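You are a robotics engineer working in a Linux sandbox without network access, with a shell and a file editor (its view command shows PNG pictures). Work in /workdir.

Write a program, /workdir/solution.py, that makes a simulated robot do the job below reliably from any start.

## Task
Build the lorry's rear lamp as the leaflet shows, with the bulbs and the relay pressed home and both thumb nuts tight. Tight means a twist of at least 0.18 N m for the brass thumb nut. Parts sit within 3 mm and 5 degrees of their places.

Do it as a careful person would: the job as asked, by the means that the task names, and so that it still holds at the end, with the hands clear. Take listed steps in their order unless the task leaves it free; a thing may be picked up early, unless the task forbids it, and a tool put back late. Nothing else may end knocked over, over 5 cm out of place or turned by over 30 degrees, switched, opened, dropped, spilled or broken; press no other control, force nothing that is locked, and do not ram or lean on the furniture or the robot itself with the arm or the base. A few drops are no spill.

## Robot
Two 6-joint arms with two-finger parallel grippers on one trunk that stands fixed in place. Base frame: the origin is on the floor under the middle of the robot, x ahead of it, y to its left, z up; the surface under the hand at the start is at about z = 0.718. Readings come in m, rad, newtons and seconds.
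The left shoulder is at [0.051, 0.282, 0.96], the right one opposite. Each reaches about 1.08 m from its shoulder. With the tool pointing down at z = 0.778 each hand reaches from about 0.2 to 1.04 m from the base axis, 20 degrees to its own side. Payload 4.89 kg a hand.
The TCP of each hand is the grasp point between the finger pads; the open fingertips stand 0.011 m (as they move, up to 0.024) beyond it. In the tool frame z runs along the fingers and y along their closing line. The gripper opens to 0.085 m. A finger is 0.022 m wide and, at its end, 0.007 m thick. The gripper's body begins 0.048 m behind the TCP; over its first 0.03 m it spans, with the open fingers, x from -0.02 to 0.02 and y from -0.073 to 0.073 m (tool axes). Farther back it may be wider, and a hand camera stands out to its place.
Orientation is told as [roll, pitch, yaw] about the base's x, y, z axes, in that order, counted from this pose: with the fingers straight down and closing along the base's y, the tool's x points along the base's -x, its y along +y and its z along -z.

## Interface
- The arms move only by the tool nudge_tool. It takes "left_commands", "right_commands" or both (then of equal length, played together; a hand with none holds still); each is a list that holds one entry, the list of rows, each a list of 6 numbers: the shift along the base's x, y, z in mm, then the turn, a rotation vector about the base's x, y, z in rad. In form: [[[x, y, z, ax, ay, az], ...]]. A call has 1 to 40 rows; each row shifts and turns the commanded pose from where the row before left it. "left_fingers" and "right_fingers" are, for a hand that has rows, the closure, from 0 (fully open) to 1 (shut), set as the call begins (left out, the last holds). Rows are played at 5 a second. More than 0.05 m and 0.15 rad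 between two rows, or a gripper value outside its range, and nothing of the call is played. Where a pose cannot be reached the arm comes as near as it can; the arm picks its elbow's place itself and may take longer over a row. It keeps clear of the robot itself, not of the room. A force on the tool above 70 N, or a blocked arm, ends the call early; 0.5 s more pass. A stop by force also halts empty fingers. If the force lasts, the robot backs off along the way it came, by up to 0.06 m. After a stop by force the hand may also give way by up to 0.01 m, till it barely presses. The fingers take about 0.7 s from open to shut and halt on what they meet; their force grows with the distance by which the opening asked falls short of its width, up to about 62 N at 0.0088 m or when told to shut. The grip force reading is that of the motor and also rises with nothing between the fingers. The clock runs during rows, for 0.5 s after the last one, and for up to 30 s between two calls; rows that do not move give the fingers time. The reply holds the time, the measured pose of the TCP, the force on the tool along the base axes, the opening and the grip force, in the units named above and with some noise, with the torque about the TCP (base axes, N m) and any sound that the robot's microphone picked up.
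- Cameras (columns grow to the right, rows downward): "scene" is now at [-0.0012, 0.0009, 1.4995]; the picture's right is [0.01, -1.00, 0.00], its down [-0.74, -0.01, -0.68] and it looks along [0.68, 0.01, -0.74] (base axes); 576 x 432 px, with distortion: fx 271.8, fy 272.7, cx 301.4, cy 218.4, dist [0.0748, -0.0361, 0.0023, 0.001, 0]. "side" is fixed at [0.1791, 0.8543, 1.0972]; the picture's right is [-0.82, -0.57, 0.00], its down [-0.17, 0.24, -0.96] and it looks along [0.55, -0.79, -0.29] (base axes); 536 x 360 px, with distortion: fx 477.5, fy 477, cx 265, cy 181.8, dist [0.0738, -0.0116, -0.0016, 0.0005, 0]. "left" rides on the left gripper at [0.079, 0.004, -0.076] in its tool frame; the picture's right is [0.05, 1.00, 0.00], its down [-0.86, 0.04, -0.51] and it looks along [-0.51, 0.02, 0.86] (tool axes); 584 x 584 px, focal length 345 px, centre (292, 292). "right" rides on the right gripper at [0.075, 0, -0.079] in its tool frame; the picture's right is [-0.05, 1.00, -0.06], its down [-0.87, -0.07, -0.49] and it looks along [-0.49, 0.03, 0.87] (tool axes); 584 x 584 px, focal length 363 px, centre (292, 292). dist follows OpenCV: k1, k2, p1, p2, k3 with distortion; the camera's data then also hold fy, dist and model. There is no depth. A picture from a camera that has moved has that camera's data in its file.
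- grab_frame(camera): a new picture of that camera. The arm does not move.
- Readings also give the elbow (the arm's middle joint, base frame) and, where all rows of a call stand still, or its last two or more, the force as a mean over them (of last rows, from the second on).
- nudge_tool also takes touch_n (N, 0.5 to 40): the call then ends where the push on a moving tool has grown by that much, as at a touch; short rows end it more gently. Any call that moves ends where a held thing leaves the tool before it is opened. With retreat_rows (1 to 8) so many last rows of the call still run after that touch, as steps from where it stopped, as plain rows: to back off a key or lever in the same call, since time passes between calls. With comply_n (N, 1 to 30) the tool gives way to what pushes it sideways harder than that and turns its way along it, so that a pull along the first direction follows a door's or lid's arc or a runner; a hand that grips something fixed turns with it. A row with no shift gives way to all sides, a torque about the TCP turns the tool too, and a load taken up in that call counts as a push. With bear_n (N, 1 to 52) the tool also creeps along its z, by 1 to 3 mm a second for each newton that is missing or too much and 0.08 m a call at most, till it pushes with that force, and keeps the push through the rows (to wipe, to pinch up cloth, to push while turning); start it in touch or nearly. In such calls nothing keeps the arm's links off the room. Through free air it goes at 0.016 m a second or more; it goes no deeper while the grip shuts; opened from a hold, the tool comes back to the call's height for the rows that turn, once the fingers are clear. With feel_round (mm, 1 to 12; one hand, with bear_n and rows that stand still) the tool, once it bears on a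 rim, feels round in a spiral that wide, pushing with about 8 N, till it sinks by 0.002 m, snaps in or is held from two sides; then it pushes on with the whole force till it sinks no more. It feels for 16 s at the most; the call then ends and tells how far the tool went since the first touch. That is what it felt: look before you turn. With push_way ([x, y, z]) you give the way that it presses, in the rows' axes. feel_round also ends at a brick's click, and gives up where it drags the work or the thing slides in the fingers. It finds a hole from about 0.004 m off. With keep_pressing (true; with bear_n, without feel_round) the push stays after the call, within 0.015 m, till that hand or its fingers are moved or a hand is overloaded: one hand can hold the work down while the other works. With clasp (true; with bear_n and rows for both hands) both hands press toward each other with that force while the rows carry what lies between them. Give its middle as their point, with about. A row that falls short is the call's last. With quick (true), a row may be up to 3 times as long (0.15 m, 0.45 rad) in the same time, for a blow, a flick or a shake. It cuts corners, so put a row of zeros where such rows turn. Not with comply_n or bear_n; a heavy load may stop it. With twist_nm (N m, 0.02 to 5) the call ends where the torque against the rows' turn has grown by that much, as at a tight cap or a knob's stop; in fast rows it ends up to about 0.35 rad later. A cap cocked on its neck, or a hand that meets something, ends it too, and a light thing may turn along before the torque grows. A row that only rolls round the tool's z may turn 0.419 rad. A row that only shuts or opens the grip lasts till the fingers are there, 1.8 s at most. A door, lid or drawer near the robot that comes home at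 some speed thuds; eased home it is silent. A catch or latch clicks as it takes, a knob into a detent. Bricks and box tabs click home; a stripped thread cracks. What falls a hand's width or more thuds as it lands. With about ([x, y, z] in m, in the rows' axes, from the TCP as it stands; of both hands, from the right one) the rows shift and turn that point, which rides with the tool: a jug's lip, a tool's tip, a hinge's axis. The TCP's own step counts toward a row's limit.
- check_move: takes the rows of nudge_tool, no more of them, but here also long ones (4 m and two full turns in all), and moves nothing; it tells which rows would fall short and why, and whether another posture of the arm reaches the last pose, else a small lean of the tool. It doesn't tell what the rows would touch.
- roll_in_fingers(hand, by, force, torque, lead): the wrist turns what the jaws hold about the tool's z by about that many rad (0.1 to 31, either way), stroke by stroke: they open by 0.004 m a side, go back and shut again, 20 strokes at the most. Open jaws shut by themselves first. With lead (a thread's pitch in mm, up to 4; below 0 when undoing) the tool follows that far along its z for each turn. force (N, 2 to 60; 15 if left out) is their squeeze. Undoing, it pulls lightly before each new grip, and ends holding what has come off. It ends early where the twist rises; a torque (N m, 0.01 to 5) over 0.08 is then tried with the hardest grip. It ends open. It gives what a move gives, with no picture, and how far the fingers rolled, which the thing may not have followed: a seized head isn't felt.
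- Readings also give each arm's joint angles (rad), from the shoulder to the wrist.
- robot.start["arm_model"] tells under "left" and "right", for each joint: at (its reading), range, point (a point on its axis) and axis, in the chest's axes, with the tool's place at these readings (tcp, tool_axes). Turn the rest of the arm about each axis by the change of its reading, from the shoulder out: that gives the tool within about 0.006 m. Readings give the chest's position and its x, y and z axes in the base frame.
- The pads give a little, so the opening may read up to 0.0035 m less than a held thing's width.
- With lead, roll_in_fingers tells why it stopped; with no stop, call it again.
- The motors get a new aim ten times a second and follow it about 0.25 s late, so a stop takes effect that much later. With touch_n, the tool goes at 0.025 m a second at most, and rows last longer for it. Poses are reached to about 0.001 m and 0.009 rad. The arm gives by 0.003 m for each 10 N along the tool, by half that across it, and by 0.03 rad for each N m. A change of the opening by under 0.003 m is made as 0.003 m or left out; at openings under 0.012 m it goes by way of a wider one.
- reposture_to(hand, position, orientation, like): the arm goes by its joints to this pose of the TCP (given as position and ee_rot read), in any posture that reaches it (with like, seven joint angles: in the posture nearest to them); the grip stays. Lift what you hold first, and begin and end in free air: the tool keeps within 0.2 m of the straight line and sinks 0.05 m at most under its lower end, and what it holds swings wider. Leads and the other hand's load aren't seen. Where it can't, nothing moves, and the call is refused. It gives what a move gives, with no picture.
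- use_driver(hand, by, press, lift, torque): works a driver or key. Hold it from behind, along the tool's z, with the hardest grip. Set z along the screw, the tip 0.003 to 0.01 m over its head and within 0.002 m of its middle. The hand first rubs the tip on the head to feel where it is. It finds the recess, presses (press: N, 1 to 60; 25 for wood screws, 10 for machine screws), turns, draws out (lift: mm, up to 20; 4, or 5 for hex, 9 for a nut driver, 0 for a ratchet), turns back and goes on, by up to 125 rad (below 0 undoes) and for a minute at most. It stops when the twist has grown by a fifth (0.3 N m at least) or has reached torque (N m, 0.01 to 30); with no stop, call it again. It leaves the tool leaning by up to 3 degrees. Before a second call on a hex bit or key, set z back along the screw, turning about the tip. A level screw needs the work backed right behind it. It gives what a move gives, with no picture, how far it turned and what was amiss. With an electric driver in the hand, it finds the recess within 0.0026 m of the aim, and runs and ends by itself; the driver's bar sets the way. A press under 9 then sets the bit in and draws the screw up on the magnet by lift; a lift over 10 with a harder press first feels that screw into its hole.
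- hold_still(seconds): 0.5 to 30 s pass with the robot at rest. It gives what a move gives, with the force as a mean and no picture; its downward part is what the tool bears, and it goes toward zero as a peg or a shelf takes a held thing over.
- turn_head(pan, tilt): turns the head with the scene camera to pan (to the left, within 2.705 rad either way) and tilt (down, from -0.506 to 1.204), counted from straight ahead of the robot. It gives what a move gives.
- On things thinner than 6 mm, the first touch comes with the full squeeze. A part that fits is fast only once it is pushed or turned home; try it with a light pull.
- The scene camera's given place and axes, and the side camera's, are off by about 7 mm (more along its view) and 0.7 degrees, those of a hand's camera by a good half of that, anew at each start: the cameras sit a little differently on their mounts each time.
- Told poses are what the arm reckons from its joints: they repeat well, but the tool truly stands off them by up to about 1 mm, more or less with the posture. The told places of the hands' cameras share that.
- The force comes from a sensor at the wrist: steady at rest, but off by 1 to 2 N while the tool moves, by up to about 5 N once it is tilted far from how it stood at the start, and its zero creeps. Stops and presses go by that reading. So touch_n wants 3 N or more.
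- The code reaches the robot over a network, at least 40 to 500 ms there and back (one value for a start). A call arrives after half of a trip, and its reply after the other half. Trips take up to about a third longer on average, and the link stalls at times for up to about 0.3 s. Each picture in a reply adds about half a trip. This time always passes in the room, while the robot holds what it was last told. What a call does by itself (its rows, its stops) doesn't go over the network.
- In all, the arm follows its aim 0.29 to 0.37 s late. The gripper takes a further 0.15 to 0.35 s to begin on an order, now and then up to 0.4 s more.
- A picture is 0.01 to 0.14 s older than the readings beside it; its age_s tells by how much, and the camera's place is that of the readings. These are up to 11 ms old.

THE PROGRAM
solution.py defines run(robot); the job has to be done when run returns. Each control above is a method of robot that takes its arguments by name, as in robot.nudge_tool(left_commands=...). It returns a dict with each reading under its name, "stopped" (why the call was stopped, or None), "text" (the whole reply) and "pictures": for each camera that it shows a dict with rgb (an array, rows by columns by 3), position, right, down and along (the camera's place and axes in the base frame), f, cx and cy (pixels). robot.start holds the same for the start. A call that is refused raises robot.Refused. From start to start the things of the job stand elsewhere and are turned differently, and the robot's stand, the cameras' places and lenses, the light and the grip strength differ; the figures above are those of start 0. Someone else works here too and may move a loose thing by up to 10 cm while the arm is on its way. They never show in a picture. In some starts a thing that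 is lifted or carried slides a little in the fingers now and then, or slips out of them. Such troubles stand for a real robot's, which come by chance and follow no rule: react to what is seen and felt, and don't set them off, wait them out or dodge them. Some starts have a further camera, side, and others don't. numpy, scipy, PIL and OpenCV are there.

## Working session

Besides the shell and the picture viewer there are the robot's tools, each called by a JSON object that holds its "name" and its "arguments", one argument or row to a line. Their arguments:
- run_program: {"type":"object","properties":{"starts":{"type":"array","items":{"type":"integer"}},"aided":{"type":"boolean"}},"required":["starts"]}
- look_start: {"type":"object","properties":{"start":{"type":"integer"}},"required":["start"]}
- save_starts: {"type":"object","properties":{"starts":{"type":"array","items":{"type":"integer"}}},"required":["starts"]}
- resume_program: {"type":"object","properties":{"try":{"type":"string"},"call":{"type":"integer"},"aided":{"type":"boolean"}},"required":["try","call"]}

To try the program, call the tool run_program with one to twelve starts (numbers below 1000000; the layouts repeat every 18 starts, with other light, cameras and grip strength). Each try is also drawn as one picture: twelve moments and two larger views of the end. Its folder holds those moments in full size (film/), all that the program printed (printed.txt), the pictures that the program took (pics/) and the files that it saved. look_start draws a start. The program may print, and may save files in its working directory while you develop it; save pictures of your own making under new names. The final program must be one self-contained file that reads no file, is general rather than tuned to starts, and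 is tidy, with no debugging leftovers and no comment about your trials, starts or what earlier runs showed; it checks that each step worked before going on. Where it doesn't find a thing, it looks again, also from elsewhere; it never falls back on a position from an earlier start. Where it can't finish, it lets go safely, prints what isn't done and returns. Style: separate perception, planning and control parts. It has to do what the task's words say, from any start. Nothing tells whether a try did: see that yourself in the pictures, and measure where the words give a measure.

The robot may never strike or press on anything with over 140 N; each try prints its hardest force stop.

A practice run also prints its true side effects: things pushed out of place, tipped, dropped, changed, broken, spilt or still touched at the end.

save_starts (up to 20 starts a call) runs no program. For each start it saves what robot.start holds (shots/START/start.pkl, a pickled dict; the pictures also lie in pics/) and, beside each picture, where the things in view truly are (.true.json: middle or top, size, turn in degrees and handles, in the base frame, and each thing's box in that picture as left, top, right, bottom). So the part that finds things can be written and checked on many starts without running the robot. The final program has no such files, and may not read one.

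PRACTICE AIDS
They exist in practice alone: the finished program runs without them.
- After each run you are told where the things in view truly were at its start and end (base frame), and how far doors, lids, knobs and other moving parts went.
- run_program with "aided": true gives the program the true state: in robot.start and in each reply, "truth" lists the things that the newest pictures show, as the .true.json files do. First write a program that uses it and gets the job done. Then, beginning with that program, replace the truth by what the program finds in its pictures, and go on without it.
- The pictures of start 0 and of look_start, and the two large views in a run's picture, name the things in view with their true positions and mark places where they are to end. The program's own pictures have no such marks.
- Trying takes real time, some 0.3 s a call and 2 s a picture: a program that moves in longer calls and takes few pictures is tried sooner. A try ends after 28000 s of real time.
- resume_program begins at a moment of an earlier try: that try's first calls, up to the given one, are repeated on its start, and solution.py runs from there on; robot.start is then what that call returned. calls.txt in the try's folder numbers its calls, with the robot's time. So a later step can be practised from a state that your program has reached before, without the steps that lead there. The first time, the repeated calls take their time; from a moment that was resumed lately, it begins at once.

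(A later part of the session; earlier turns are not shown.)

```bash
cd /workdir; cat src/g_reach.py src/h_plans.py src/k_control.py
```

```text
# ======================================================================================
# Planning: what an arm reaches, and what is in its way
# ======================================================================================

class Arm:
    """The links of one arm, measured off the robot's own model of it."""

    def __init__(self, model, chest):
        point, axis = chest.to_world(model["point"]), np.array(model["axis"]) @ chest.R.T
        self.shoulder = point[0]
        self.length = sum(norm(cross(point[j] - point[i], axis[1])) for i, j in ((1, 3), (3, 4)))
        self.offset = (point[5] - point[0]) @ axis[1]
        self.wrist = norm(cross(point[6] - point[5], axis[6]))
        self.hand = norm(cross(chest.to_world(model["tcp"]) - point[5], axis[5]))
        self.roll_limit = model["range"][6][1]
        self.outward = EY * np.sign(self.shoulder[1])
        self.berth = Pose((0.45, 0, 1.0) + 0.5 * self.outward, TOOL_DOWN)

    def wrist_axes(self, p, z):
        """The normal of the arm's plane, and the way from the first wrist joint to the tool's axis."""
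        out = flat(p - self.hand * z - self.shoulder)
        normal = heading(bearing(out) + np.arccos(np.clip(self.offset / norm(out), -1, 1)))
        return normal, unit(cross(z, normal))

    def roll(self, tool):
        back = -self.wrist_axes(tool.p, tool.z)[1]
        return float(np.arctan2(cross(back, tool.x) @ tool.z, back @ tool.x))

    def pose(self, p, z, roll):
        x = turn(z * roll) @ -self.wrist_axes(p, z)[1]
        return Pose(p, np.column_stack([x, cross(z, x), z]))

    def spare(self, tool):
        """How much farther the arm could stretch at this pose; below zero where it is out of reach."""
        normal, ahead = self.wrist_axes(tool.p, tool.z)
        span = tool.p - self.hand * tool.z - self.wrist * ahead - self.offset * normal - self.shoulder
        if abs(self.roll(tool)) > self.roll_limit - 0.2 or abs(normal @ tool.z) > 0.9:
            return -1.0
        other_hand = norm(flat(tool.p - self.berth.p * (1, -1, 1)))
        return min(self.length - 0.012 - norm(span), norm(flat(span)) - 0.12, other_hand - 0.24,
                   tool.p @ self.outward + 0.38)

    def balls(self, tool):
        """The wrist and the forearm's end as rows of x, y, z, radius."""
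        normal, ahead = self.wrist_axes(tool.p, tool.z)
        joint = tool.p - self.hand * tool.z - self.wrist * ahead
        centres = [joint + ahead * k for k in (-0.02, 0.04)] + [joint - self.offset * normal * k for k in (0.4, 0.8, 1.1)]
        return np.column_stack([centres, np.full(len(centres), 0.048)])

    def between(self, a, b, stride, swivel=0.12):
        """Poses from a to b, no farther apart than stride and swivel, along which the wrist never winds up."""
        rolls, tilt = (self.roll(a), self.roll(b)), rotvec_of(swing(a.z, b.z))
        sweep = angle_between(self.wrist_axes(a.p, a.z)[0], self.wrist_axes(b.p, b.z)[0])
        count = int(max(norm(b.p - a.p) / stride, (abs(rolls[1] - rolls[0]) + 1.5 * norm(tilt) + sweep) / swivel)) + 1
        return [self.pose(a.p + t * (b.p - a.p), turn(t * tilt) @ a.z, rolls[0] + t * (rolls[1] - rolls[0]))
                for t in np.arange(1, count + 1) / count]


@functools.lru_cache(None)
def hand_balls(opening_mm):
    """The hand as rows of x, y, z, radius in tool axes: points on the fingers, balls in its body and camera."""
    sections = finger_sections(opening_mm * MM)
    at = np.r_[0, 1, 1.25, 1.5, 1.75, 2, 3, 4, 4.25, 4.5, 4.75, 5]
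    slices = np.column_stack([np.interp(at, np.arange(len(sections)), column) for column in sections.T])
    rows = [(half * i, side * y, z, 0) for z, half, inner, outer in slices
            for i in (-1, -0.5, 0, 0.5, 1) for y in (inner, outer) for side in (1, -1)]
    rows += [(0, y, -0.068, 0.02) for y in (-0.02, 0, 0.02)]
    rows += [(0, 0, z, 0.044) for z in np.arange(-0.125, -0.28, -0.035)]
    rows += [(x, y, -0.1, 0.023) for x in (0.082, 0.05, -0.04) for y in (-0.008, 0.008)]
    return np.array(rows)


def room_for(arm, tool, opening, obstacles, load=None, beside=False):
    """The least gap between the obstacles and the wrist, the hand and its load (points in tool axes).

    With `beside`, what lies wholly below the hand doesn't count.
    """
    balls = hand_balls(round(opening / MM))
    if load is not None:
        balls = np.vstack([balls, np.pad(load, ((0, 0), (0, 1)))])
    balls = np.vstack([np.column_stack([tool.to_world(balls[:, :3]), balls[:, 3]]), arm.balls(tool)])
    gaps = obstacles.distances(balls[:, :3], balls[:, 2].min() if beside else -np.inf) - balls[:, 3]
    return float(gaps.min())


def route(arm, start, goal, obstacles, opening, load=None):
    """Corners of a way up from the start, across and down to the goal: the lowest one that is clear."""
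    def gap(tool):
        return room_for(arm, tool, opening, obstacles, load) if arm.spare(tool) > -0.01 else -1.0

    def raised(tool, height):
        up = tool.shifted(EZ * max(height - tool.p[2], 0))
        return up.shifted(unit(flat(arm.shoulder - up.p)) * np.clip(-1.3 * arm.spare(up), 0, 0.06))

    wanted, best = min(0.025, 0.9 * gap(start), 0.9 * gap(goal)), (-np.inf, None)
    for drawn_in, rise in itertools.product((0, 0.12), (0, 0.025, 0.05, 0.08, 0.12, 0.18)):
        height = max(start.p[2], goal.p[2]) + rise
        corners = [raised(start, height), raised(goal, height), goal]
        if drawn_in:
            corners[1:1] = [corner.shifted(-drawn_in * EX) for corner in corners[:2]]
        least = np.inf
        for a, b in zip([start] + corners, corners):
            least = min([least] + [gap(tool) for tool in arm.between(a, b, 0.025, 0.25)])
        if least >= wanted:
            return corners
        if least > best[0]:
            best = least, corners
    return best[1]


# ======================================================================================
# Planning: views, grips and where to put things
# ======================================================================================

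def plan_view(arm, camera, site, target, distance, yaw, tilt, row):
    """A tool pose from which the hand's camera sees the target, as near to this distance, yaw and tilt as can be."""
    skyline, screens = site.skyline(), Obstacles(site.others)
    sideways = cross(unit(flat(target - arm.shoulder)), EZ)
    choices = itertools.product((0, 8, 16, 24, 32, 40, 50), (0, 20, -20, 40, -40, 65, -65, 90, -90, 130, -130),
                                (0, 15, 30, 50, 80))
    for lean, spin, farther in sorted(choices, key=lambda choice: 2 * choice[0] + abs(choice[1]) + 0.5 * choice[2]):
        R = turn(sideways * lean * DEG) @ turn(EZ * (yaw + spin * DEG)) @ turn(tilt) @ TOOL_DOWN
        tool = Pose(target - R @ (unit(camera.R @ [0, row, 1]) * (distance + farther * MM) + camera.p), R)
        sight = np.linspace(target, tool.to_world(camera.p), 20)[5:]
        if arm.spare(tool) > 0 and room_for(arm, tool, OPEN, skyline) > 0.012 and screens.distances(sight).min() > 0.005:
            return tool
    return None


Stance = namedtuple("Stance", "cost tool opening")
Transfer = namedtuple("Transfer", "cost arm grip pick put place")


def way_up(tool):
    """The direction nearest to straight up that runs along the finger pads."""
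    return unit(EZ - tool.y * tool.y[2])


def strain(arm, tool):
    """How awkward a pose is for an arm."""
    tilt = np.arccos(np.clip(-tool.z[2], -1, 1))
    spare = arm.spare(tool) if tilt < 62 * DEG and abs(tool.y[2]) < 0.5 else -1
    if spare < 0:
        return np.inf
    return ((tilt / (40 * DEG)) ** 2 + 0.4 * (arm.roll(tool) / np.pi) ** 2 + max(0, 1 - spare / 0.03)
            + max(0, -2 * arm.outward @ tool.p))


def best_stance(arm, tools, width, obstacles, shunned=()):
    """Of these tool poses round a thing of this width, the easiest and least crowded, with the opening to use."""
    best = Stance(np.inf, None, None)
    for cost, tool in sorted(((strain(arm, tool), tool) for tool in tools), key=lambda option: option[0]):
        if cost + 0.15 >= best.cost:
            break
        cost += sum(3 for other in shunned if norm(other.p - tool.p) < 0.015 and norm(other.R - tool.R) < 0.5)
        shut = room_for(arm, tool, width, obstacles)
        if shut < 1.2 * MM:
            continue
        for margin, price in ((16 * MM, 0.0), (10 * MM, 0.3), (6 * MM, 1.2)) if width else ((0, 0),):
            opening = min(width + margin, OPEN)
            beside = min(room_for(arm, tool.shifted(way_up(tool) * rise), opening, obstacles, beside=True)
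                         for rise in (0, 0.025))
            total = cost + price + (2 * MM / shut) ** 2 + (5 * MM / max(beside, 1e-6)) ** 2
            if total < best.cost and beside > 1.2 * MM:
                best = Stance(total, tool, opening)
            if beside > 9 * MM:
                break
    return best


def stances(holds, kind, place, obstacles, shunned=()):
    """For each pair of arm and grip that can take or leave a part at this place, the best way to."""
    pose = place.at(place.release)
    if kind.is_round:
        pose = Pose(pose.p, turn(EZ * bearing(pose.z)) @ turn(EY * angle_between(pose.z, EZ)))
    spun = [pose @ spin for spin in kind.spins]
    found = {(arm, grip): best_stance(arm, [at @ grip.pose for at in spun], grip.width, obstacles, shunned)
             for arm, grip in holds}
    return {hold: stance for hold, stance in found.items() if stance.tool}


def transfers(picks, puts, place):
    return [Transfer(grip.cost + pick.cost + puts[arm, grip].cost, arm, grip, pick, puts[arm, grip], place)
            for (arm, grip), pick in picks.items() if (arm, grip) in puts]


def elbow_room(site, part):
    """How far a part's middle is from the nearest thing beside it."""
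    if not part.pose:
        return -1.0
    return site.obstacles(part).distances(part.middle[None], above=site.floor(part.middle)[2] + MM)[0]


def free_spots(site, part, near):
    """Roomy points of the table in front of the board, the nearest first."""
    spots = site.floor(np.array([site.at(x, y).p for x in range(-330, 331, 55) for y in (-160, -210)]))
    room = site.obstacles(part).distances(spots + 3 * MM * EZ, above=spots[0, 2] + MM)
    costs = np.linalg.norm(spots - near, axis=1) + 10 * np.maximum(0.085 - room, 0)
    return spots[np.argsort(costs)]


def stopovers(site, part):
    """Places in the open where a part can be put down for a new grip, the upright ones first."""
    kind, pose, spot = part.kind, part.pose, free_spots(site, part, part.middle)[0]
    if kind is site.kit.bezel:
        return [Place(site.cradle)]
    spin = turn(EZ * np.round(np.arctan2(pose.y[2], -pose.x[2]) / (90 * DEG)) * 90 * DEG)
    tilts = {min(kind.tilts, key=lambda tilt: abs(tilt - near)) for near in (0, 90, angle_between(pose.z, EZ) / DEG)}
    return [Place(kind.resting(rest.R @ spin, spot)) for rest in kind.rests(sorted(tilts), range(0, 360, 45))]


def plan_transfer(arms, site, part, seat, shunned=()):
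    """The next leg of a part's way to its seat: straight there, or to where it can be gripped better."""
    kind, obstacles, detour = part.kind, site.obstacles(part), 3.0
    holds = list(itertools.product(arms, kind.grips))
    picks = stances(holds, kind, Place(part.pose), obstacles, shunned)
    options = [(leg.cost, leg) for leg in transfers(picks, stances(picks, kind, seat, obstacles), seat)]
    if min((cost for cost, _ in options), default=np.inf) > 2.5 * detour:
        to_go = {hold: stance.cost for hold, stance in stances(holds, kind, seat, obstacles).items()}
        for place in stopovers(site, part):
            there = stances(holds, kind, place, obstacles)
            onward = detour + min((there[arm, grip].cost + grip.cost + to_go[arm, grip]
                                   for arm, grip in there.keys() & to_go.keys()), default=40.0)
            to_go.update({hold: min(stance.cost + onward, to_go.get(hold, np.inf)) for hold, stance in there.items()})
            options += [(leg.cost + onward, leg) for leg in transfers(picks, there, place)]
    return min(options, key=lambda option: option[0], default=(0, None))[1]


def plan_aside(arm, grip, site, part):
    """Where an arm can put down the part that it holds: at a stopover, or else just as it is held."""
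    obstacles, here = site.obstacles(part), {(arm, grip): Stance(0, None, None)}
    legs = [leg for place in stopovers(site, part)
            for leg in transfers(here, stances(here, part.kind, place, obstacles), place)]
    if not legs:
        pose = part.kind.resting(part.pose.R, free_spots(site, part, part.middle)[0])
        legs = transfers(here, {(arm, grip): Stance(0, pose @ grip.pose, min(grip.width + 0.01, OPEN))}, Place(pose))
    return min(legs, key=lambda leg: leg.cost - 5 * leg.place.pose.z[2])


def clear_of(tool, kind, pose):
    """The pose on the way up from a grip at which the fingertips are well above the part."""
    top = pose.to_world(kind.points)[:, 2].max()
    tips = tool.to_world(hand_balls(0)[:, :3])[:, 2].min()
    return tool.shifted(way_up(tool) * (top - tips + 0.016))


def wiggle(tool, depth):
    """A slow path down by this much in small loops and swivels, on which a part finds its way over a rim."""
    seconds = np.arange(1, 120) / 5
    fade = np.clip(np.minimum(seconds, seconds[-1] - seconds), 0, 1)
    x, y, yaw = fade * np.sin(2 * np.pi * seconds / np.array([[1.7], [2.3], [3.1]]))
    shifts = np.column_stack([1.5 * MM * x, 1.5 * MM * y, -depth * seconds / seconds[-1]])
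    return [tool.shifted(shift).turned(turn(EZ * swivel * 0.7 * DEG)) for shift, swivel in zip(shifts, yaw)]


# ======================================================================================
# Control
# ======================================================================================

REST = np.zeros(6)
SQUEEZE = 5 * MM
TABLE_HEIGHT = 0.72


class Mishap(Exception):
    """A move didn't go as planned; it is worth looking and trying again."""


class Trouble(Exception):
    """The job can't go on."""


class Hand:
    """Moves one arm, works its fingers and takes its pictures.

    `part` is what it holds, by `grip`, at the pose `held` in tool axes and with the fingers `width` apart.
    """

    def __init__(self, robot, side, readings):
        self.robot, self.side, self.readings = robot, side, readings
        self.arm = Arm(readings["arm_model"][side], Pose(readings["chest position"], np.array(readings["chest axes"]).T))
        self.mount_error, self.bias, self.heard = Pose(), np.zeros(3), ""
        self.part = self.grip = self.held = self.width = None
        self.aim = self.tool
        self.camera = self.tool.inverse() @ View(readings["pictures"][side]).told

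    def reading(self, name):
        return np.array(self.readings[f"{self.side}_{name}"])

    @property
    def tool(self):
        axes = Rotation.from_euler("xyz", self.reading("ee_rot")).as_matrix() @ TOOL_DOWN
        return Pose(self.reading("position") + self.bias, axes)

    opening = property(lambda self: float(self.reading("opening")))
    force = property(lambda self: self.reading("wrist_force"))
    holds = property(lambda self: self.opening > self.width - 3 * MM and self.reading("gripper_force") > 6)
    load = property(lambda self: self.held.to_world(self.part.kind.points) if self.part else None)

    def call(self, control, **arguments):
        """Runs one of the robot's controls. Gives why it stopped early, or None."""
        reply = getattr(self.robot, control)(**arguments)
        self.readings.update(reply)
        self.heard = str(reply.get("heard") or "")
        return reply["stopped"]

    def play(self, rows, opening=None, **how):
        if opening is not None:
            how[f"{self.side}_fingers"] = float(np.clip(1 - opening / OPEN, 0, 1))
        return self.call("nudge_tool", **{f"{self.side}_commands": [np.array(rows, float).tolist()]}, **how)

    def move(self, corners, stride=0.04, rest=0, **how):
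        """Goes through the corners, pausing at each. Gives why it stopped early, or None."""
        poses = [self.aim]
        for corner in corners:
            if norm(corner.p - poses[-1].p) + norm(corner.R - poses[-1].R) > 1e-6:
                poses += poses[1:][-1:]
                poses += self.arm.between(poses[-1], corner, stride, 0.3 if how.get("quick") else 0.13)
        return self.follow(poses[1:], rest, **how)

    def follow(self, path, rest=0, **how):
        """Goes through the poses of a path, five in a second. Gives why it stopped early, or None."""
        poses = [self.aim] + path
        rows = [np.r_[(b.p - a.p) / MM, rotvec_of(b.R @ a.R.T)] for a, b in zip(poses, poses[1:])] + [REST] * rest
        for first in range(0, len(rows), 40):
            stopped = self.play(rows[first:first + 40], **how)
            if stopped:
                self.aim = self.tool
                return stopped
        self.aim = poses[-1]
        return None

    def shift(self, by, **how):
        return self.move([self.aim.shifted(by)], **how)

    def settle(self, within=0.6 * MM):
        """Trims the arm until it stands at its aim."""
        for gain in (1.0, 0.7, 0.5):
            miss, skew = self.aim.p - self.tool.p, rotvec_of(self.aim.R @ self.tool.R.T)
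            if norm(miss) < within and norm(skew) < 0.008:
                return
            row = gain * np.r_[miss / MM, skew]
            self.play([row / max(1, norm(miss) / 0.04, norm(skew) / 0.12), REST])

    def set_fingers(self, opening):
        self.play([REST] * 2, opening)
        self.play([REST])

    def look(self):
        picture = self.robot.grab_frame(camera=self.side)["pictures"][self.side]
        return View(dict(picture, position=picture["position"] + self.bias), self.mount_error, self.tool, self.opening)


class Arms:
    """Both arms, of which one works while the other waits at its berth."""

    def __init__(self, robot):
        readings = dict(robot.start)
        self.hands = [Hand(robot, side, readings) for side in ("left", "right")]
        self.skyline = Obstacles([Solid.box(((0, 2), (-2, 2), (0, TABLE_HEIGHT + 0.1)))])
        self.working = None

    def hand_of(self, arm):
        return next(hand for hand in self.hands if hand.arm is arm)

    def nearest(self, point):
        return min(self.hands, key=lambda hand: norm(hand.arm.shoulder - point) - 0.08 * (hand is self.working))

    def park(self, hand):
        hand.move(route(hand.arm, hand.aim, hand.arm.berth, self.skyline, OPEN), 0.05, quick=True)

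    def travel(self, hand, goal, obstacles, opening=None):
        """Takes a hand round the obstacles to a pose, gently if it holds something."""
        if self.working not in (None, hand):
            self.park(self.working)
        self.working = hand
        corners = route(hand.arm, hand.aim, goal, obstacles, max(hand.opening, opening or 0), hand.load)
        if hand.part:
            stopped = hand.move(corners, 0.03, rest=1)
        else:
            stopped = hand.move(corners, 0.05, rest=1, opening=opening, quick=True)
        if stopped:
            raise Mishap(stopped)
```

```bash
cd /workdir; cat src/m_scout.py src/n_fitter.py src/z_job.py
```

```text
class Scout:
    """Takes the cameras to where they are needed and keeps the site up to date."""

    # For the left hand: x and y in the housing's drawing, distance, yaw, tilts about the base's x and y, picture row.
    CALIBRATION = [(-20, 0, 0.30, 0, 0, 0, 0.0), (-20, 0, 0.25, 0, 0, -22, -0.25), (-20, 0, 0.25, 0, -25, 0, -0.25),
                   (-20, 0, 0.21, 0, 0, 0, -0.45), (-20, 0, 0.27, -80, 0, 0, -0.25), (-20, 0, 0.25, -150, 0, 0, -0.25),
                   (-20, 0, 0.25, -40, 0, 15, -0.25), (-20, 0, 0.25, 70, 0, 0, -0.25), (-30, -170, 0.35, 0, 0, 15, -0.2),
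                   (-220, -120, 0.35, 0, 0, 15, -0.2), (-220, 80, 0.35, 0, 0, 15, -0.2)]
    SURVEY = [(-60, 130), (-60, -190), (-260, -170), (-430, -150), (-430, 50), (-250, 40), (-290, 240), (-440, 240)]

    def __init__(self, robot, arms):
        self.robot, self.arms, self.site = robot, arms, None

    def look(self, hand, target, distance, yaw=0, tilt=(0, 0), row=-0.25):
        """A list of one view of the target, or of none if the hand can't get one."""
        mirror = hand.arm.outward[1]
        tool = plan_view(hand.arm, hand.camera, self.site, target, distance, mirror * yaw * DEG,
                         np.array([mirror * tilt[0], tilt[1], 0]) * DEG, row)
        if tool is None:
            return []
        self.arms.travel(hand, tool, self.site.skyline(), OPEN)
        return [hand.look()]

    def overview(self):
        """The head camera's picture, with the arms out of the way, and the housing's rough pose in it."""
        for hand in self.arms.hands:
            self.arms.park(hand)
        for head in (None, (0.0, 0.85), (0.25, 0.75), (-0.25, 0.95)):
            if head:
                self.robot.turn_head(pan=head[0], tilt=head[1])
            view = View(self.robot.grab_frame(camera="scene")["pictures"]["scene"])
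            pose, score = spot_housing(view, TABLE_HEIGHT + 0.02)
            if score > 0.4:
                return view, pose
        raise Trouble("the lamp's housing is not to be seen")

    def measure_housing(self, hand):
        """Calibrates a hand's camera on the housing. Gives the housing's pose and the kit's scale."""
        guess = self.site.housing
        for farther in (0.0, 0.04, 0.02):
            views = []
            for x, y, distance, yaw, *tilt, row in self.CALIBRATION:
                target = guess.to_world(np.array([hand.arm.outward[1] * x, y, 0]) * self.site.kit.mm)
                views += self.look(hand, target, distance + farther, yaw, tilt, row)
            hand.mount_error, pose, scale, scores = calibrate(views, guess)
            if (scores > 0.35).sum() >= 7:
                return pose, scale
            guess = self.overview()[1]
        raise Trouble("the lamp's housing can't be measured")

    def set_up(self):
        """Finds the housing, what stands round it, and the parts."""
        overview, pose = self.overview()
        self.site, views = Site(pose, Kit(0.97)), []
        for hand in reversed(self.arms.hands):
            pose, scale = self.measure_housing(hand)
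            if not views:
                self.site = Site(pose, Kit(scale))
            elif norm(self.site.frame.p - pose.p) < 4 * MM:
                hand.bias = self.site.frame.p - pose.p
                hand.aim = hand.aim.shifted(hand.bias)
                frame = Pose(self.site.frame.p, turn(EZ * bearing(pose.x + self.site.frame.x)))
                self.site = Site(frame, Kit((scale + self.site.kit.scale) / 2))
            self.arms.skyline = self.site.skyline()
            views += self.survey(hand)
        site = self.site
        site.others = [find_leaflet(site, best_views(views, site.at(0, 230).p, 0.2, 8))] + find_cloth(site, overview)
        self.follow_housing()
        for thorough, kind in itertools.product((False, True), dict.fromkeys(part.kind for part in site.parts)):
            missing = [part for part in site.parts if part.kind is kind and not part.pose]
            tiles = self.tiles(site.cradle.p, 0.16) if kind is site.kit.bezel and not thorough else self.tiles()
            if missing:
                find_parts(site, missing, views, tiles, thorough)
        return site

    def follow_housing(self):
        """Looks whether the housing, which lies loose, has moved, and notes where to."""
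        site = self.site
        for reach in (0.006, 0.03, 0.12):
            views = self.look(self.arms.working, site.housing.p, 0.28 + 0.5 * reach, row=-0.15)
            pose = housing_near(site, views, reach)
            if pose:
                if norm(pose.p - site.housing.p) > 0.4 * MM or angle_between(pose.x, site.housing.x) > 0.15 * DEG:
                    site.move_housing(pose)
                return
        raise Trouble("the lamp's housing is no longer to be seen")

    def survey(self, hand, yaw=0):
        return [view for x, y in self.SURVEY
                for view in self.look(hand, self.site.at(hand.arm.outward[1] * x, y, -15).p, 0.3, yaw, (0, 15), -0.2)]

    def tiles(self, near=np.zeros(3), within=np.inf):
        """The middles of squares that cover the table, or the part of it near a point."""
        spots = [self.site.at(x, y).p for x in range(-495, 590, 90) for y in range(-300, 420, 90) if abs(x) > 160 or y < 250]
        return [self.site.floor(spot) for spot in spots if norm(flat(spot - near)) < within]

    def search(self, part, attempt, tried):
        """Looks for a part: first round where it last was, then all over the table."""
        if attempt < 2 and tried:
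            hand, spot = self.arms.nearest(tried[0]), self.site.floor(tried[0])
            views = [view for yaw, tilt in ((-45, 15), (45, 15), (0, -10))
                     for view in self.look(hand, spot, 0.3, yaw + 50 * attempt, (0, tilt), -0.15)]
            tiles = self.tiles(spot, 0.19)
        else:
            views = [view for hand in self.arms.hands for view in self.survey(hand, 30 * (attempt % 3 - 1))]
            tiles = self.tiles()
        find_parts(self.site, [part], views, tiles, True, tried[1:])

    def close_ups(self, part, aside):
        """A steep view of a part, and a slanting one from about the side on which its tilt shows best."""
        hand, distance = self.arms.nearest(part.middle), 0.175 + 0.55 * part.kind.radius
        across = hand.arm.outward[1] * wrap(2 * bearing(part.pose.z) + np.pi) / 2 / DEG
        yaw = aside + (across if abs(part.pose.z[2]) < 0.7 else 30)
        slanting = self.look(hand, part.middle, distance + 0.02, yaw, (0, -20), -0.2)
        return self.look(hand, part.middle, distance, yaw - np.copysign(70, yaw), (0, 0), -0.3) + slanting

    def inspect(self, part, earlier_looks):
        """Measures a part from close by, each time from other sides, and searches for it if it isn't where it was."""
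        tried = []
        for attempt in range(6):
            if part.pose:
                tried.append(part.middle)
                views = self.close_ups(part, (0, -25, 25)[(earlier_looks + attempt) % 3])
                part.pose = examine(self.site, part, views) if views else None
                if part.pose:
                    return
            if attempt < 5:
                self.search(part, attempt, tried)
        raise Trouble(f"a {part.kind.name} is not to be found")

    def sees_in(self, part, seat, height=0.0):
        """Whether the working hand, from where it is, sees the part at this height in its seat."""
        view = self.arms.working.look()
        self.follow_housing()
        part.pose = seat.at(height)
        return seen_at(self.site.kit, part.kind, part.pose, mask_lenses(self.site, part, view))


class Fitter:
    """Picks parts up, sets them in, presses them home and tightens them."""

    NUT_TORQUE = 0.3
    HARDEST_PRESS = 54.0

    def __init__(self, arms, scout):
        self.arms, self.scout, self.site, self.kit = arms, scout, scout.site, scout.site.kit

    def bring(self, part, seat):
        """Takes a part to its seat, with as many looks and new grips as that needs."""
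        shunned, why = [], "it kept needing a new grip"
        for attempt in range(12):
            try:
                self.scout.inspect(part, attempt)
                if part.is_in(seat):
                    return
                plan = plan_transfer([hand.arm for hand in self.arms.hands], self.site, part, seat, shunned)
                if plan is None:
                    raise Mishap("no grip has room")
                shunned.append(plan.pick.tool)
                hand = self.arms.hand_of(plan.arm)
                self.take(hand, part, plan)
                self.set_down(hand, plan)
                if plan.place is seat and self.scout.sees_in(part, seat):
                    return
            except Mishap as mishap:
                why = str(mishap)
                self.let_go()
                self.scout.follow_housing()
        raise Trouble(f"a {part.kind.name} did not get to its seat: {why}")

    def take(self, hand, part, plan):
        """Grips a part, provided it still lies where it was seen."""
        tool, width = plan.pick.tool, plan.grip.width
        self.arms.travel(hand, clear_of(tool, part.kind, part.pose), self.site.obstacles(), plan.pick.opening)
        hand.settle()
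        if not seen_at(self.kit, part.kind, part.pose, mask_lenses(self.site, part, hand.look())):
            raise Mishap("it was no longer where it had been seen")
        if not hand.move([tool], 0.005, touch_n=5):
            hand.settle()
        if norm(hand.tool.p - tool.p) > 3 * MM:
            raise Mishap("the fingers did not get round it")
        hand.set_fingers(width - SQUEEZE)
        if abs(hand.opening - width) > 3 * MM:
            hand.set_fingers(max(plan.pick.opening, hand.opening + 6 * MM))
            raise Mishap("the fingers did not close on it")
        miss = hand.tool.inverse() @ tool
        hand.part, hand.grip, hand.width = part, plan.grip, hand.opening
        hand.held = Pose(miss.p * (1, 0, 1), miss.R) @ plan.grip.pose.inverse()

    def set_down(self, hand, plan):
        """Sets the held part in its place and lets go. What sits fast in its seat, or is the bezel half on, stays there."""
        place = plan.place
        tool = plan.put.tool.shifted(-EZ * place.release) @ (hand.held @ plan.grip.pose).inverse()
        above = tool.shifted(EZ * (place.rim + 0.016))
        is_there = norm(flat(tool.p - hand.aim.p)) < 0.01
        if not is_there or self.draw_out(hand, above):
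            self.arms.travel(hand, above, self.site.obstacles(hand.part))
            height = self.lower(hand, tool, place)
            stays = -4 * MM < height < (place.rim - 6 * MM if place.ledge else place.inside)
            if not stays and self.draw_out(hand, above):
                raise Mishap("it would not go in")
            hand.shift(EZ * max(place.release - height, 0.5 * MM), stride=0.005)
        self.release(hand, plan.put.opening, place.release)

    def draw_out(self, hand, above):
        """Lifts the held part, unless it proves to sit fast. Gives whether it came."""
        start = hand.aim
        if hand.move([above], 0.005, touch_n=7) and hand.holds:
            hand.move([start], 0.005, rest=1)
            return False
        return True

    def lower(self, hand, tool, place):
        """Lowers the held part till it rests, feeling for its seat if it lands short. Gives how high it then is."""
        def height():
            if not hand.holds:
                raise Mishap("it slipped out of the fingers")
            return (hand.tool.p - tool.p)[2]

        def touch_down():
            hand.shift(-EZ * (height() + 0.008), stride=0.003, touch_n=5)

        height()
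        stopped = hand.move([tool.shifted(EZ * (place.rim + 0.008))], 0.005, touch_n=5)
        if not stopped:
            hand.settle()
        for rim in (place.rim, place.ledge) if place.ledge else ():
            stopped = stopped or hand.move([tool.shifted(EZ * (rim + 0.006))], 0.003, touch_n=5)
            stopped = stopped or hand.follow(wiggle(hand.aim, 0.01), touch_n=10)
        touch_down()
        for reach in (4, 6):
            if height() > place.inside:
                hand.play([REST] * 2, bear_n=8, feel_round=reach, push_way=[0, 0, -1])
                hand.aim = Pose(hand.tool.p, hand.aim.R)
                touch_down()
        return height()

    def release(self, hand, opening, drop=0.0):
        """Opens the fingers, notes where the part will rest and lifts the hand clear of it."""
        part, hand.part = hand.part, None
        part.pose = (hand.tool @ hand.held).shifted(-drop * EZ)
        hand.set_fingers(opening)
        hand.move([clear_of(hand.aim, part.kind, part.pose)], 0.012, rest=1)

    def let_go(self):
        """Frees the working hand: what it still holds is put down in the open."""
        hand = self.arms.working
        if hand.part and hand.holds:
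            hand.part.pose = hand.tool @ hand.held
            above = plan_aside(hand.arm, hand.grip, self.site, hand.part).put.tool.shifted(0.035 * EZ)
            hand.move(route(hand.arm, hand.aim, above, self.site.obstacles(hand.part), hand.opening, hand.load), 0.03, 1)
            if hand.holds:
                hand.shift(-0.05 * EZ, stride=0.003, touch_n=5)
        if hand.part:
            self.release(hand, hand.width + 0.012)
        else:
            hand.shift(way_up(hand.aim) * 0.03, stride=0.012)

    def hover_over(self, point, width, part):
        """Brings an upright hand above a point that its fingertips are to reach. Gives the hand and that pose."""
        tools = [Pose(point + EZ * fingertip(width), turn(EZ * yaw * DEG) @ TOOL_DOWN) for yaw in range(0, 360, 15)]
        options = [(best_stance(hand.arm, tools, width, self.site.obstacles(part)), hand) for hand in self.arms.hands]
        stance, hand = min(options, key=lambda option: option[0].cost - (option[1] is self.arms.working))
        if not stance.tool:
            raise Trouble(f"there is no room for the hand at a {part.kind.name}")
        above = clear_of(stance.tool, part.kind, part.pose)
        self.arms.travel(hand, above, self.site.obstacles(), min(stance.opening, width + 0.01))
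        hand.play([REST] * 3)
        hand.settle()
        return hand, stance.tool

    def press_home(self, part, seat):
        """Presses on a part's top with shut fingers, ever harder, till it has snapped in and well beyond."""
        hand, tool = self.hover_over(seat.at(seat.home + part.kind.height).p, 0.0, part)
        above, idle, enough, snapped = hand.aim, hand.force[2], self.HARDEST_PRESS, False

        def feel_top():
            touched = hand.move([tool.shifted(-0.006 * EZ)], 0.002, touch_n=4)
            return (hand.tool.p - tool.p)[2] if touched else -np.inf

        if not -3 * MM < feel_top() < 4.5 * MM - seat.home:
            raise Mishap("it did not stand in its socket")
        for _ in range(18):
            stopped = hand.shift(-0.0025 * EZ)
            if not snapped and any(sound in hand.heard for sound in ("snap", "click")):
                snapped, enough = True, min(enough, hand.force[2] - idle + 12)
            if stopped or hand.force[2] - idle > enough:
                break
        hand.move([above], 0.01, rest=1)
        proud = feel_top()
        hand.move([above], 0.01, rest=1)
        if not -3 * MM < proud < (2.2 if snapped else 1.2) * MM:
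            raise Mishap("it did not snap home")
        if not self.scout.sees_in(part, seat, seat.home):
            raise Mishap("it was not seen in its socket")

    def tighten(self, nut, seat):
        """Runs a thumb nut down its stud till it is tight on the bezel."""
        hand, tool = self.hover_over(seat.at(seat.home + 7 * self.kit.mm).p, nut.kind.grips[0].width, nut)
        stopped = None
        for _ in range(6):
            upright = Pose(tool.p, swing(hand.aim.z, -EZ) @ hand.aim.R)
            if hand.move([upright], 0.004, touch_n=5) and norm(hand.tool.p - tool.p) > 3 * MM:
                raise Mishap("the fingers did not get round it")
            hand.settle()
            stopped = hand.call("roll_in_fingers", hand=hand.side, by=20, force=15, torque=self.NUT_TORQUE, lead=1.0)
            hand.aim = hand.tool
            if stopped:
                break
        hand.move([clear_of(hand.aim, nut.kind, seat.pose)], 0.012, rest=1)
        if "torque asked" not in (stopped or ""):
            raise Mishap("it did not come tight")
        if not self.scout.sees_in(nut, seat, seat.home):
            raise Mishap("it was not seen down on the bezel")


# ======================================================================================
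# The job
# ======================================================================================

def leaflet_steps(site):
    """The steps in the leaflet's order, each as its name, the kind and colour of its part, and its seat."""
    for kind, seats in site.seats.items():
        sides = {1: [""], 2: ["left ", "right "], 3: ["left ", "middle ", "right "]}[len(seats)]
        for index, seat in enumerate(seats):
            yield sides[index] + kind.name, kind, LENS_COLOURS[index] if kind is site.kit.lens else None, seat


def do_step(fitter, kind, colour, seat):
    """Fits one part, the one with most room round it, and makes it fast if it is to be."""
    site, kit, why = fitter.site, fitter.kit, None
    loose = [part for part in site.parts if part.kind is kind and not part.seated and colour in (None, part.colour)]
    part = max(loose, key=lambda part: elbow_room(site, part))
    fasten = {kit.bulb: fitter.press_home, kit.relay: fitter.press_home, kit.nut: fitter.tighten}.get(kind)
    for _ in range(3):
        try:
            fitter.bring(part, seat)
            if fasten:
                fasten(part, seat)
            part.seated = True
            return
        except Mishap as mishap:
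            why = mishap
            fitter.let_go()
            fitter.scout.follow_housing()
    raise Trouble(f"a {kind.name} is not fast: {why}")


def run(robot):
    arms, fitter, to_do = Arms(robot), None, ["the whole lamp"]
    try:
        scout = Scout(robot, arms)
        steps = list(leaflet_steps(scout.set_up()))
        fitter, to_do = Fitter(arms, scout), [name for name, *_ in steps]
        for name, *step in steps:
            do_step(fitter, *step)
            to_do.remove(name)
    except (Trouble, Mishap, robot.Refused) as trouble:
        print(f"Stopped: {trouble}.")
        if fitter:
            fitter.let_go()
    if arms.working:
        arms.park(arms.working)
    print("Not done: " + ", ".join(to_do) + "." if to_do else "The lamp is built.")
```

```bash
cd /workdir; cat dev/mk.sh dev/logger.py dev/trace.py dev/v9.py dev/lg.sh
```

```text
cd /workdir; if [ "$1" = final ]; then cat src/*.py > solution.py; else cat src/*.py dev/logger.py dev/trace.py $1 > solution.py; fi; python3 -m py_compile solution.py


import pickle as _pk
np.set_printoptions(precision=2,suppress=True,linewidth=220)
_LOG=open('log.txt','w')
def log(*a): print(*a,file=_LOG,flush=True)
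class Logged:
    def __init__(s,r):
        s.all={}; s.r=r; s.Refused=r.Refused; s.n=0; s.f=open('calls.pkl','wb'); s.start=r.start; s.truth=r.start.get('truth'); s.dump('start',{},r.start)
    def dump(s,name,kw,rep):
        rep=dict(rep)
        if rep.get('pictures'): rep['pictures']={c:dict(p,rgb=cv2.imencode('.png',np.ascontiguousarray(p['rgb']))[1]) for c,p in rep['pictures'].items()}
        _pk.dump((name,kw,rep),s.f); s.f.flush()
    def __getattr__(s,name):
        def f(**kw):
            rep=getattr(s.r,name)(**kw); s.n+=1; s.dump(name,kw,rep)
            if name=='grab_frame': s.truth=rep.get('truth'); s.all.update({(t['name'],tuple(t['centre'])):t for t in s.truth or []})
            h=kw.get('hand') or ('left' if 'left_commands' in kw else 'right' if 'right_commands' in kw else None)
            o={k:(round(v,3) if isinstance(v,float) else v) for k,v in kw.items() if 'commands' not in k and k!='hand'}
            t='  #%d %s %s'%(s.n,name[:5],o or '')
            if h and h+'_position' in rep:
                if h+'_commands' in kw: t+=' %drows'%len(kw[h+'_commands'][0])
                ex={k:v for k,v in rep.items() if not k.startswith(('left','right','chest','head','time','stopped','text','pictures','truth'))}
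                t+=' %s t%.0f p%s r%s F%s T%s op%.1f g%.0f %s %s'%(h[0],rep['time'],np.array(rep[h+'_position'])*1000,np.round(np.array(rep[h+'_ee_rot'])/DEG,1),np.array(rep[h+'_wrist_force']),np.array(rep[h+'_wrist_torque']),rep[h+'_opening']*1000,rep[h+'_gripper_force'],ex or '',(rep['stopped'] or '').replace("; the commanded pose now lies on the row's line, as far along as the tool got",''))
            log(' '.join(t.split()))
            return rep
        return f

import time as _time
MID={'bezel':5,'lens':28,'reflector':13,'relay':9.5,'thumb nut':7.5,'bulb':23.5}
_R=[None]; _SITE=[None]
def drawn(site,p): return site.frame.to_local(p)/site.kit.mm
def vs_truth(kind,pose):
    if pose is None: return 'None'
    site=_SITE[0]; m=pose.to_world([0,0,MID[kind.name]*site.kit.mm]); ts=[t for t in (_R[0].truth or []) if kind.name in t['name']]
    o='at%s t%.0f'%(drawn(site,m).round(1),angle_between(pose.z,EZ)/DEG)
    if ts:
        t=min(ts,key=lambda t:norm(m-t['centre'])); o+=' err%s T%s'%(((m-t['centre'])*1000).round(1),t['tilt'])
    return ' '.join(o.split())
def _wrap(owner,name,after=None,before=None):
    f=owner[name] if isinstance(owner,dict) else getattr(owner,name)
    def g(*a,**k):
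        if before: before(*a,**k)
        t=_time.process_time()
        try: r=f(*a,**k)
        except (Mishap,Trouble) as e:
            log('!!',name,type(e).__name__,e,'#%d'%_R[0].n); raise
        if after: after(r,*a,**k)
        return r
    owner.__setitem__(name,g) if isinstance(owner,dict) else setattr(owner,name,g)
G=globals()
def _n(): return '#%d'%_R[0].n
def _ex(r,site,part,views): _SITE[0]=site; log('EXAMINE',_n(),part.kind.name,vs_truth(part.kind,r),'s%.2f'%match(part.kind.shape,r,views) if r else 'was '+vs_truth(part.kind,part.pose)); _keep('examine',kind=part.kind.name,guess=part.pose,pose=r)
_wrap(G,'examine',_ex)
def _seen(r,kit,kind,pose,view):
    shape=kit.globe if kind is kit.bulb else kind.shape; ray=unit(kind.middle(pose)-view.eye.p); ac=unit(cross(ray,view.eye.y))
    P,s=fit(shape,pose,[view],freedoms([0.002*ac,0.002*cross(ray,ac)]))
    log('SEEN' if r else 'NOTSEEN',_n(),kind.name,vs_truth(kind,pose),'s%.2f'%s,((P.p-pose.p)*1000).round(1)); _keep('seen',kind=kind.name,pose=pose,r=r)
_wrap(G,'seen_at',_seen)
def _pl(p,arms,site,part,seat,shunned=()):
    log('PLAN',part.kind.name,p and '%s c%.1f tilt%d/%d w%.0f op%.0f/%.0f %s'%('LR'[arms.index(p.arm)],p.cost,round(angle_between(p.pick.tool.z,-EZ)/DEG),round(angle_between(p.put.tool.z,-EZ)/DEG),p.grip.width*1000,p.pick.opening*1000,p.put.opening*1000,'seat' if p.place is seat else drawn(site,p.place.pose.p).round()))
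_wrap(G,'plan_transfer',_pl)
_KF=open('keep.pkl','wb')
def _keep(what,**k): _pk.dump((what,_R[0].n,{a:((b.p,b.R) if isinstance(b,Pose) else b) for a,b in k.items()}),_KF); _KF.flush()
def _su(site,sc):
    _SITE[0]=site; log('SITE',site.frame.p*1000,bearing(site.frame.x)/DEG,site.kit.scale,[h.bias*1000 for h in sc.arms.hands])
    _keep('site',frame=site.frame,scale=site.kit.scale,**{h.side:h.mount_error for h in sc.arms.hands},bias={h.side:h.bias for h in sc.arms.hands})
    keep=_R[0].truth; _R[0].truth=list(_R[0].all.values())
    for p in site.parts: log('FOUND',p.kind.name,vs_truth(p.kind,p.pose))
    _R[0].truth=keep
_wrap(Scout,'set_up',_su)
_wrap(Scout,'measure_housing',lambda r,s,h:log('CAL',_n(),h.side,r[0].p*1000,bearing(r[0].x)/DEG,r[1]))
_wrap(Scout,'search',lambda r,s,part,attempt,tried:log('SEARCH',_n(),attempt,part.kind.name,vs_truth(part.kind,part.pose)))
for _m in ('take','set_down','press_home','tighten','bring'): _wrap(Fitter,_m)
def _lb(s,hand,tool,place):
    if _R[0].truth is not None: hand.look(); log('INHAND',_n(),vs_truth(hand.part.kind,hand.tool@hand.held))
_wrap(Fitter,'lower',lambda r,s,hand,tool,place:log('LOWER',_n(),((hand.tool.p-tool.p)*1000).round(1)),_lb)
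_wrap(Fitter,'draw_out',lambda r,s,hand,above:log('DRAW',_n(),r))
_wrap(Fitter,'let_go',before=lambda s:log('LETGO',_n()))
def _hn(r,site,views,reach):
    t=[t for t in (_R[0].truth or []) if 'housing' in t['name']]
    log('HOUSING',_n(),r and '%s %.2f s%.2f'%(drawn(site,r.p)[:2].round(1),wrap(bearing(r.x)-bearing(site.frame.x))/DEG,match(site.kit.housing,r,views)),t and drawn(site,np.array(t[0]['centre']))[:2].round(1)); _keep('housing',pose=r)
_wrap(G,'housing_near',_hn)
_wrap(G,'do_step',before=lambda f,kind,colour,seat:log('==== STEP',kind.name,colour or '',_n(),'t%.0f'%f.arms.hands[0].readings['time']))
_run=run
def run(robot):
    _R[0]=Logged(robot)
    try: _run(_R[0])
    except Exception:
        import traceback; log(traceback.format_exc()); raise
    log('END')
exec(open('/workdir/dev/v8.py').read().split("if __name__")[0])
for a in sys.argv[1:]:
    site,vs,T=setup(a); kit=site.kit; sc=Scout(None,None); sc.site=site; t0=time.time(); out=[]
    site.others=[find_leaflet(site,best_views(vs,site.at(0,230).p,0.2,8))]
    for th,kind in itertools.product((False,True),dict.fromkeys(p.kind for p in site.parts)):
        ms=[p for p in site.parts if p.kind is kind and not p.pose]
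        if ms: find_parts(site,ms,vs,sc.tiles(site.cradle.p,.16) if kind is kit.bezel else sc.tiles(),th); out+=['THOROUGH '+kind.name]*th
    for p in site.parts:
        if not p.pose: out.append(p.kind.name+' MISSING'); continue
        m=p.pose.to_world([0,0,MID[p.kind.name]*kit.mm]); e=min(norm(m-t['centre']) for t in T if p.kind.name in t['name'])*1000
        if e>(12 if p.kind is kit.relay else 3): out.append('%s e%.0f %s'%(p.kind.name,e,drawn(site,m).round()))
    print(a,round(time.time()-t0),out,flush=True)
cd /workdir; R=runs/$1; grep -v -E "(nudge +[0-9]+rows.*F\[ ?-?[01]\.[0-9]? +-?[01]\.[0-9]? +-?[01]\..* g[0-9]+$|grab_|'quick.*g[0-9]+$)" $R/log.txt | sed -e "s/the force on the tool changed by as much as was asked/TOUCH/; s/; the commanded pose is now the measured one//; s/stopped in row/@/; s/(left hand)//; s/(right hand)//; s/, 'push_way': .0, 0, -1.//; s/'the \(right\|left\) tool went since the first touch': //; s/nudge //; s/'//g; s/\(right\|left\)_fingers/f/" | cut -c1-${2:-300}
```

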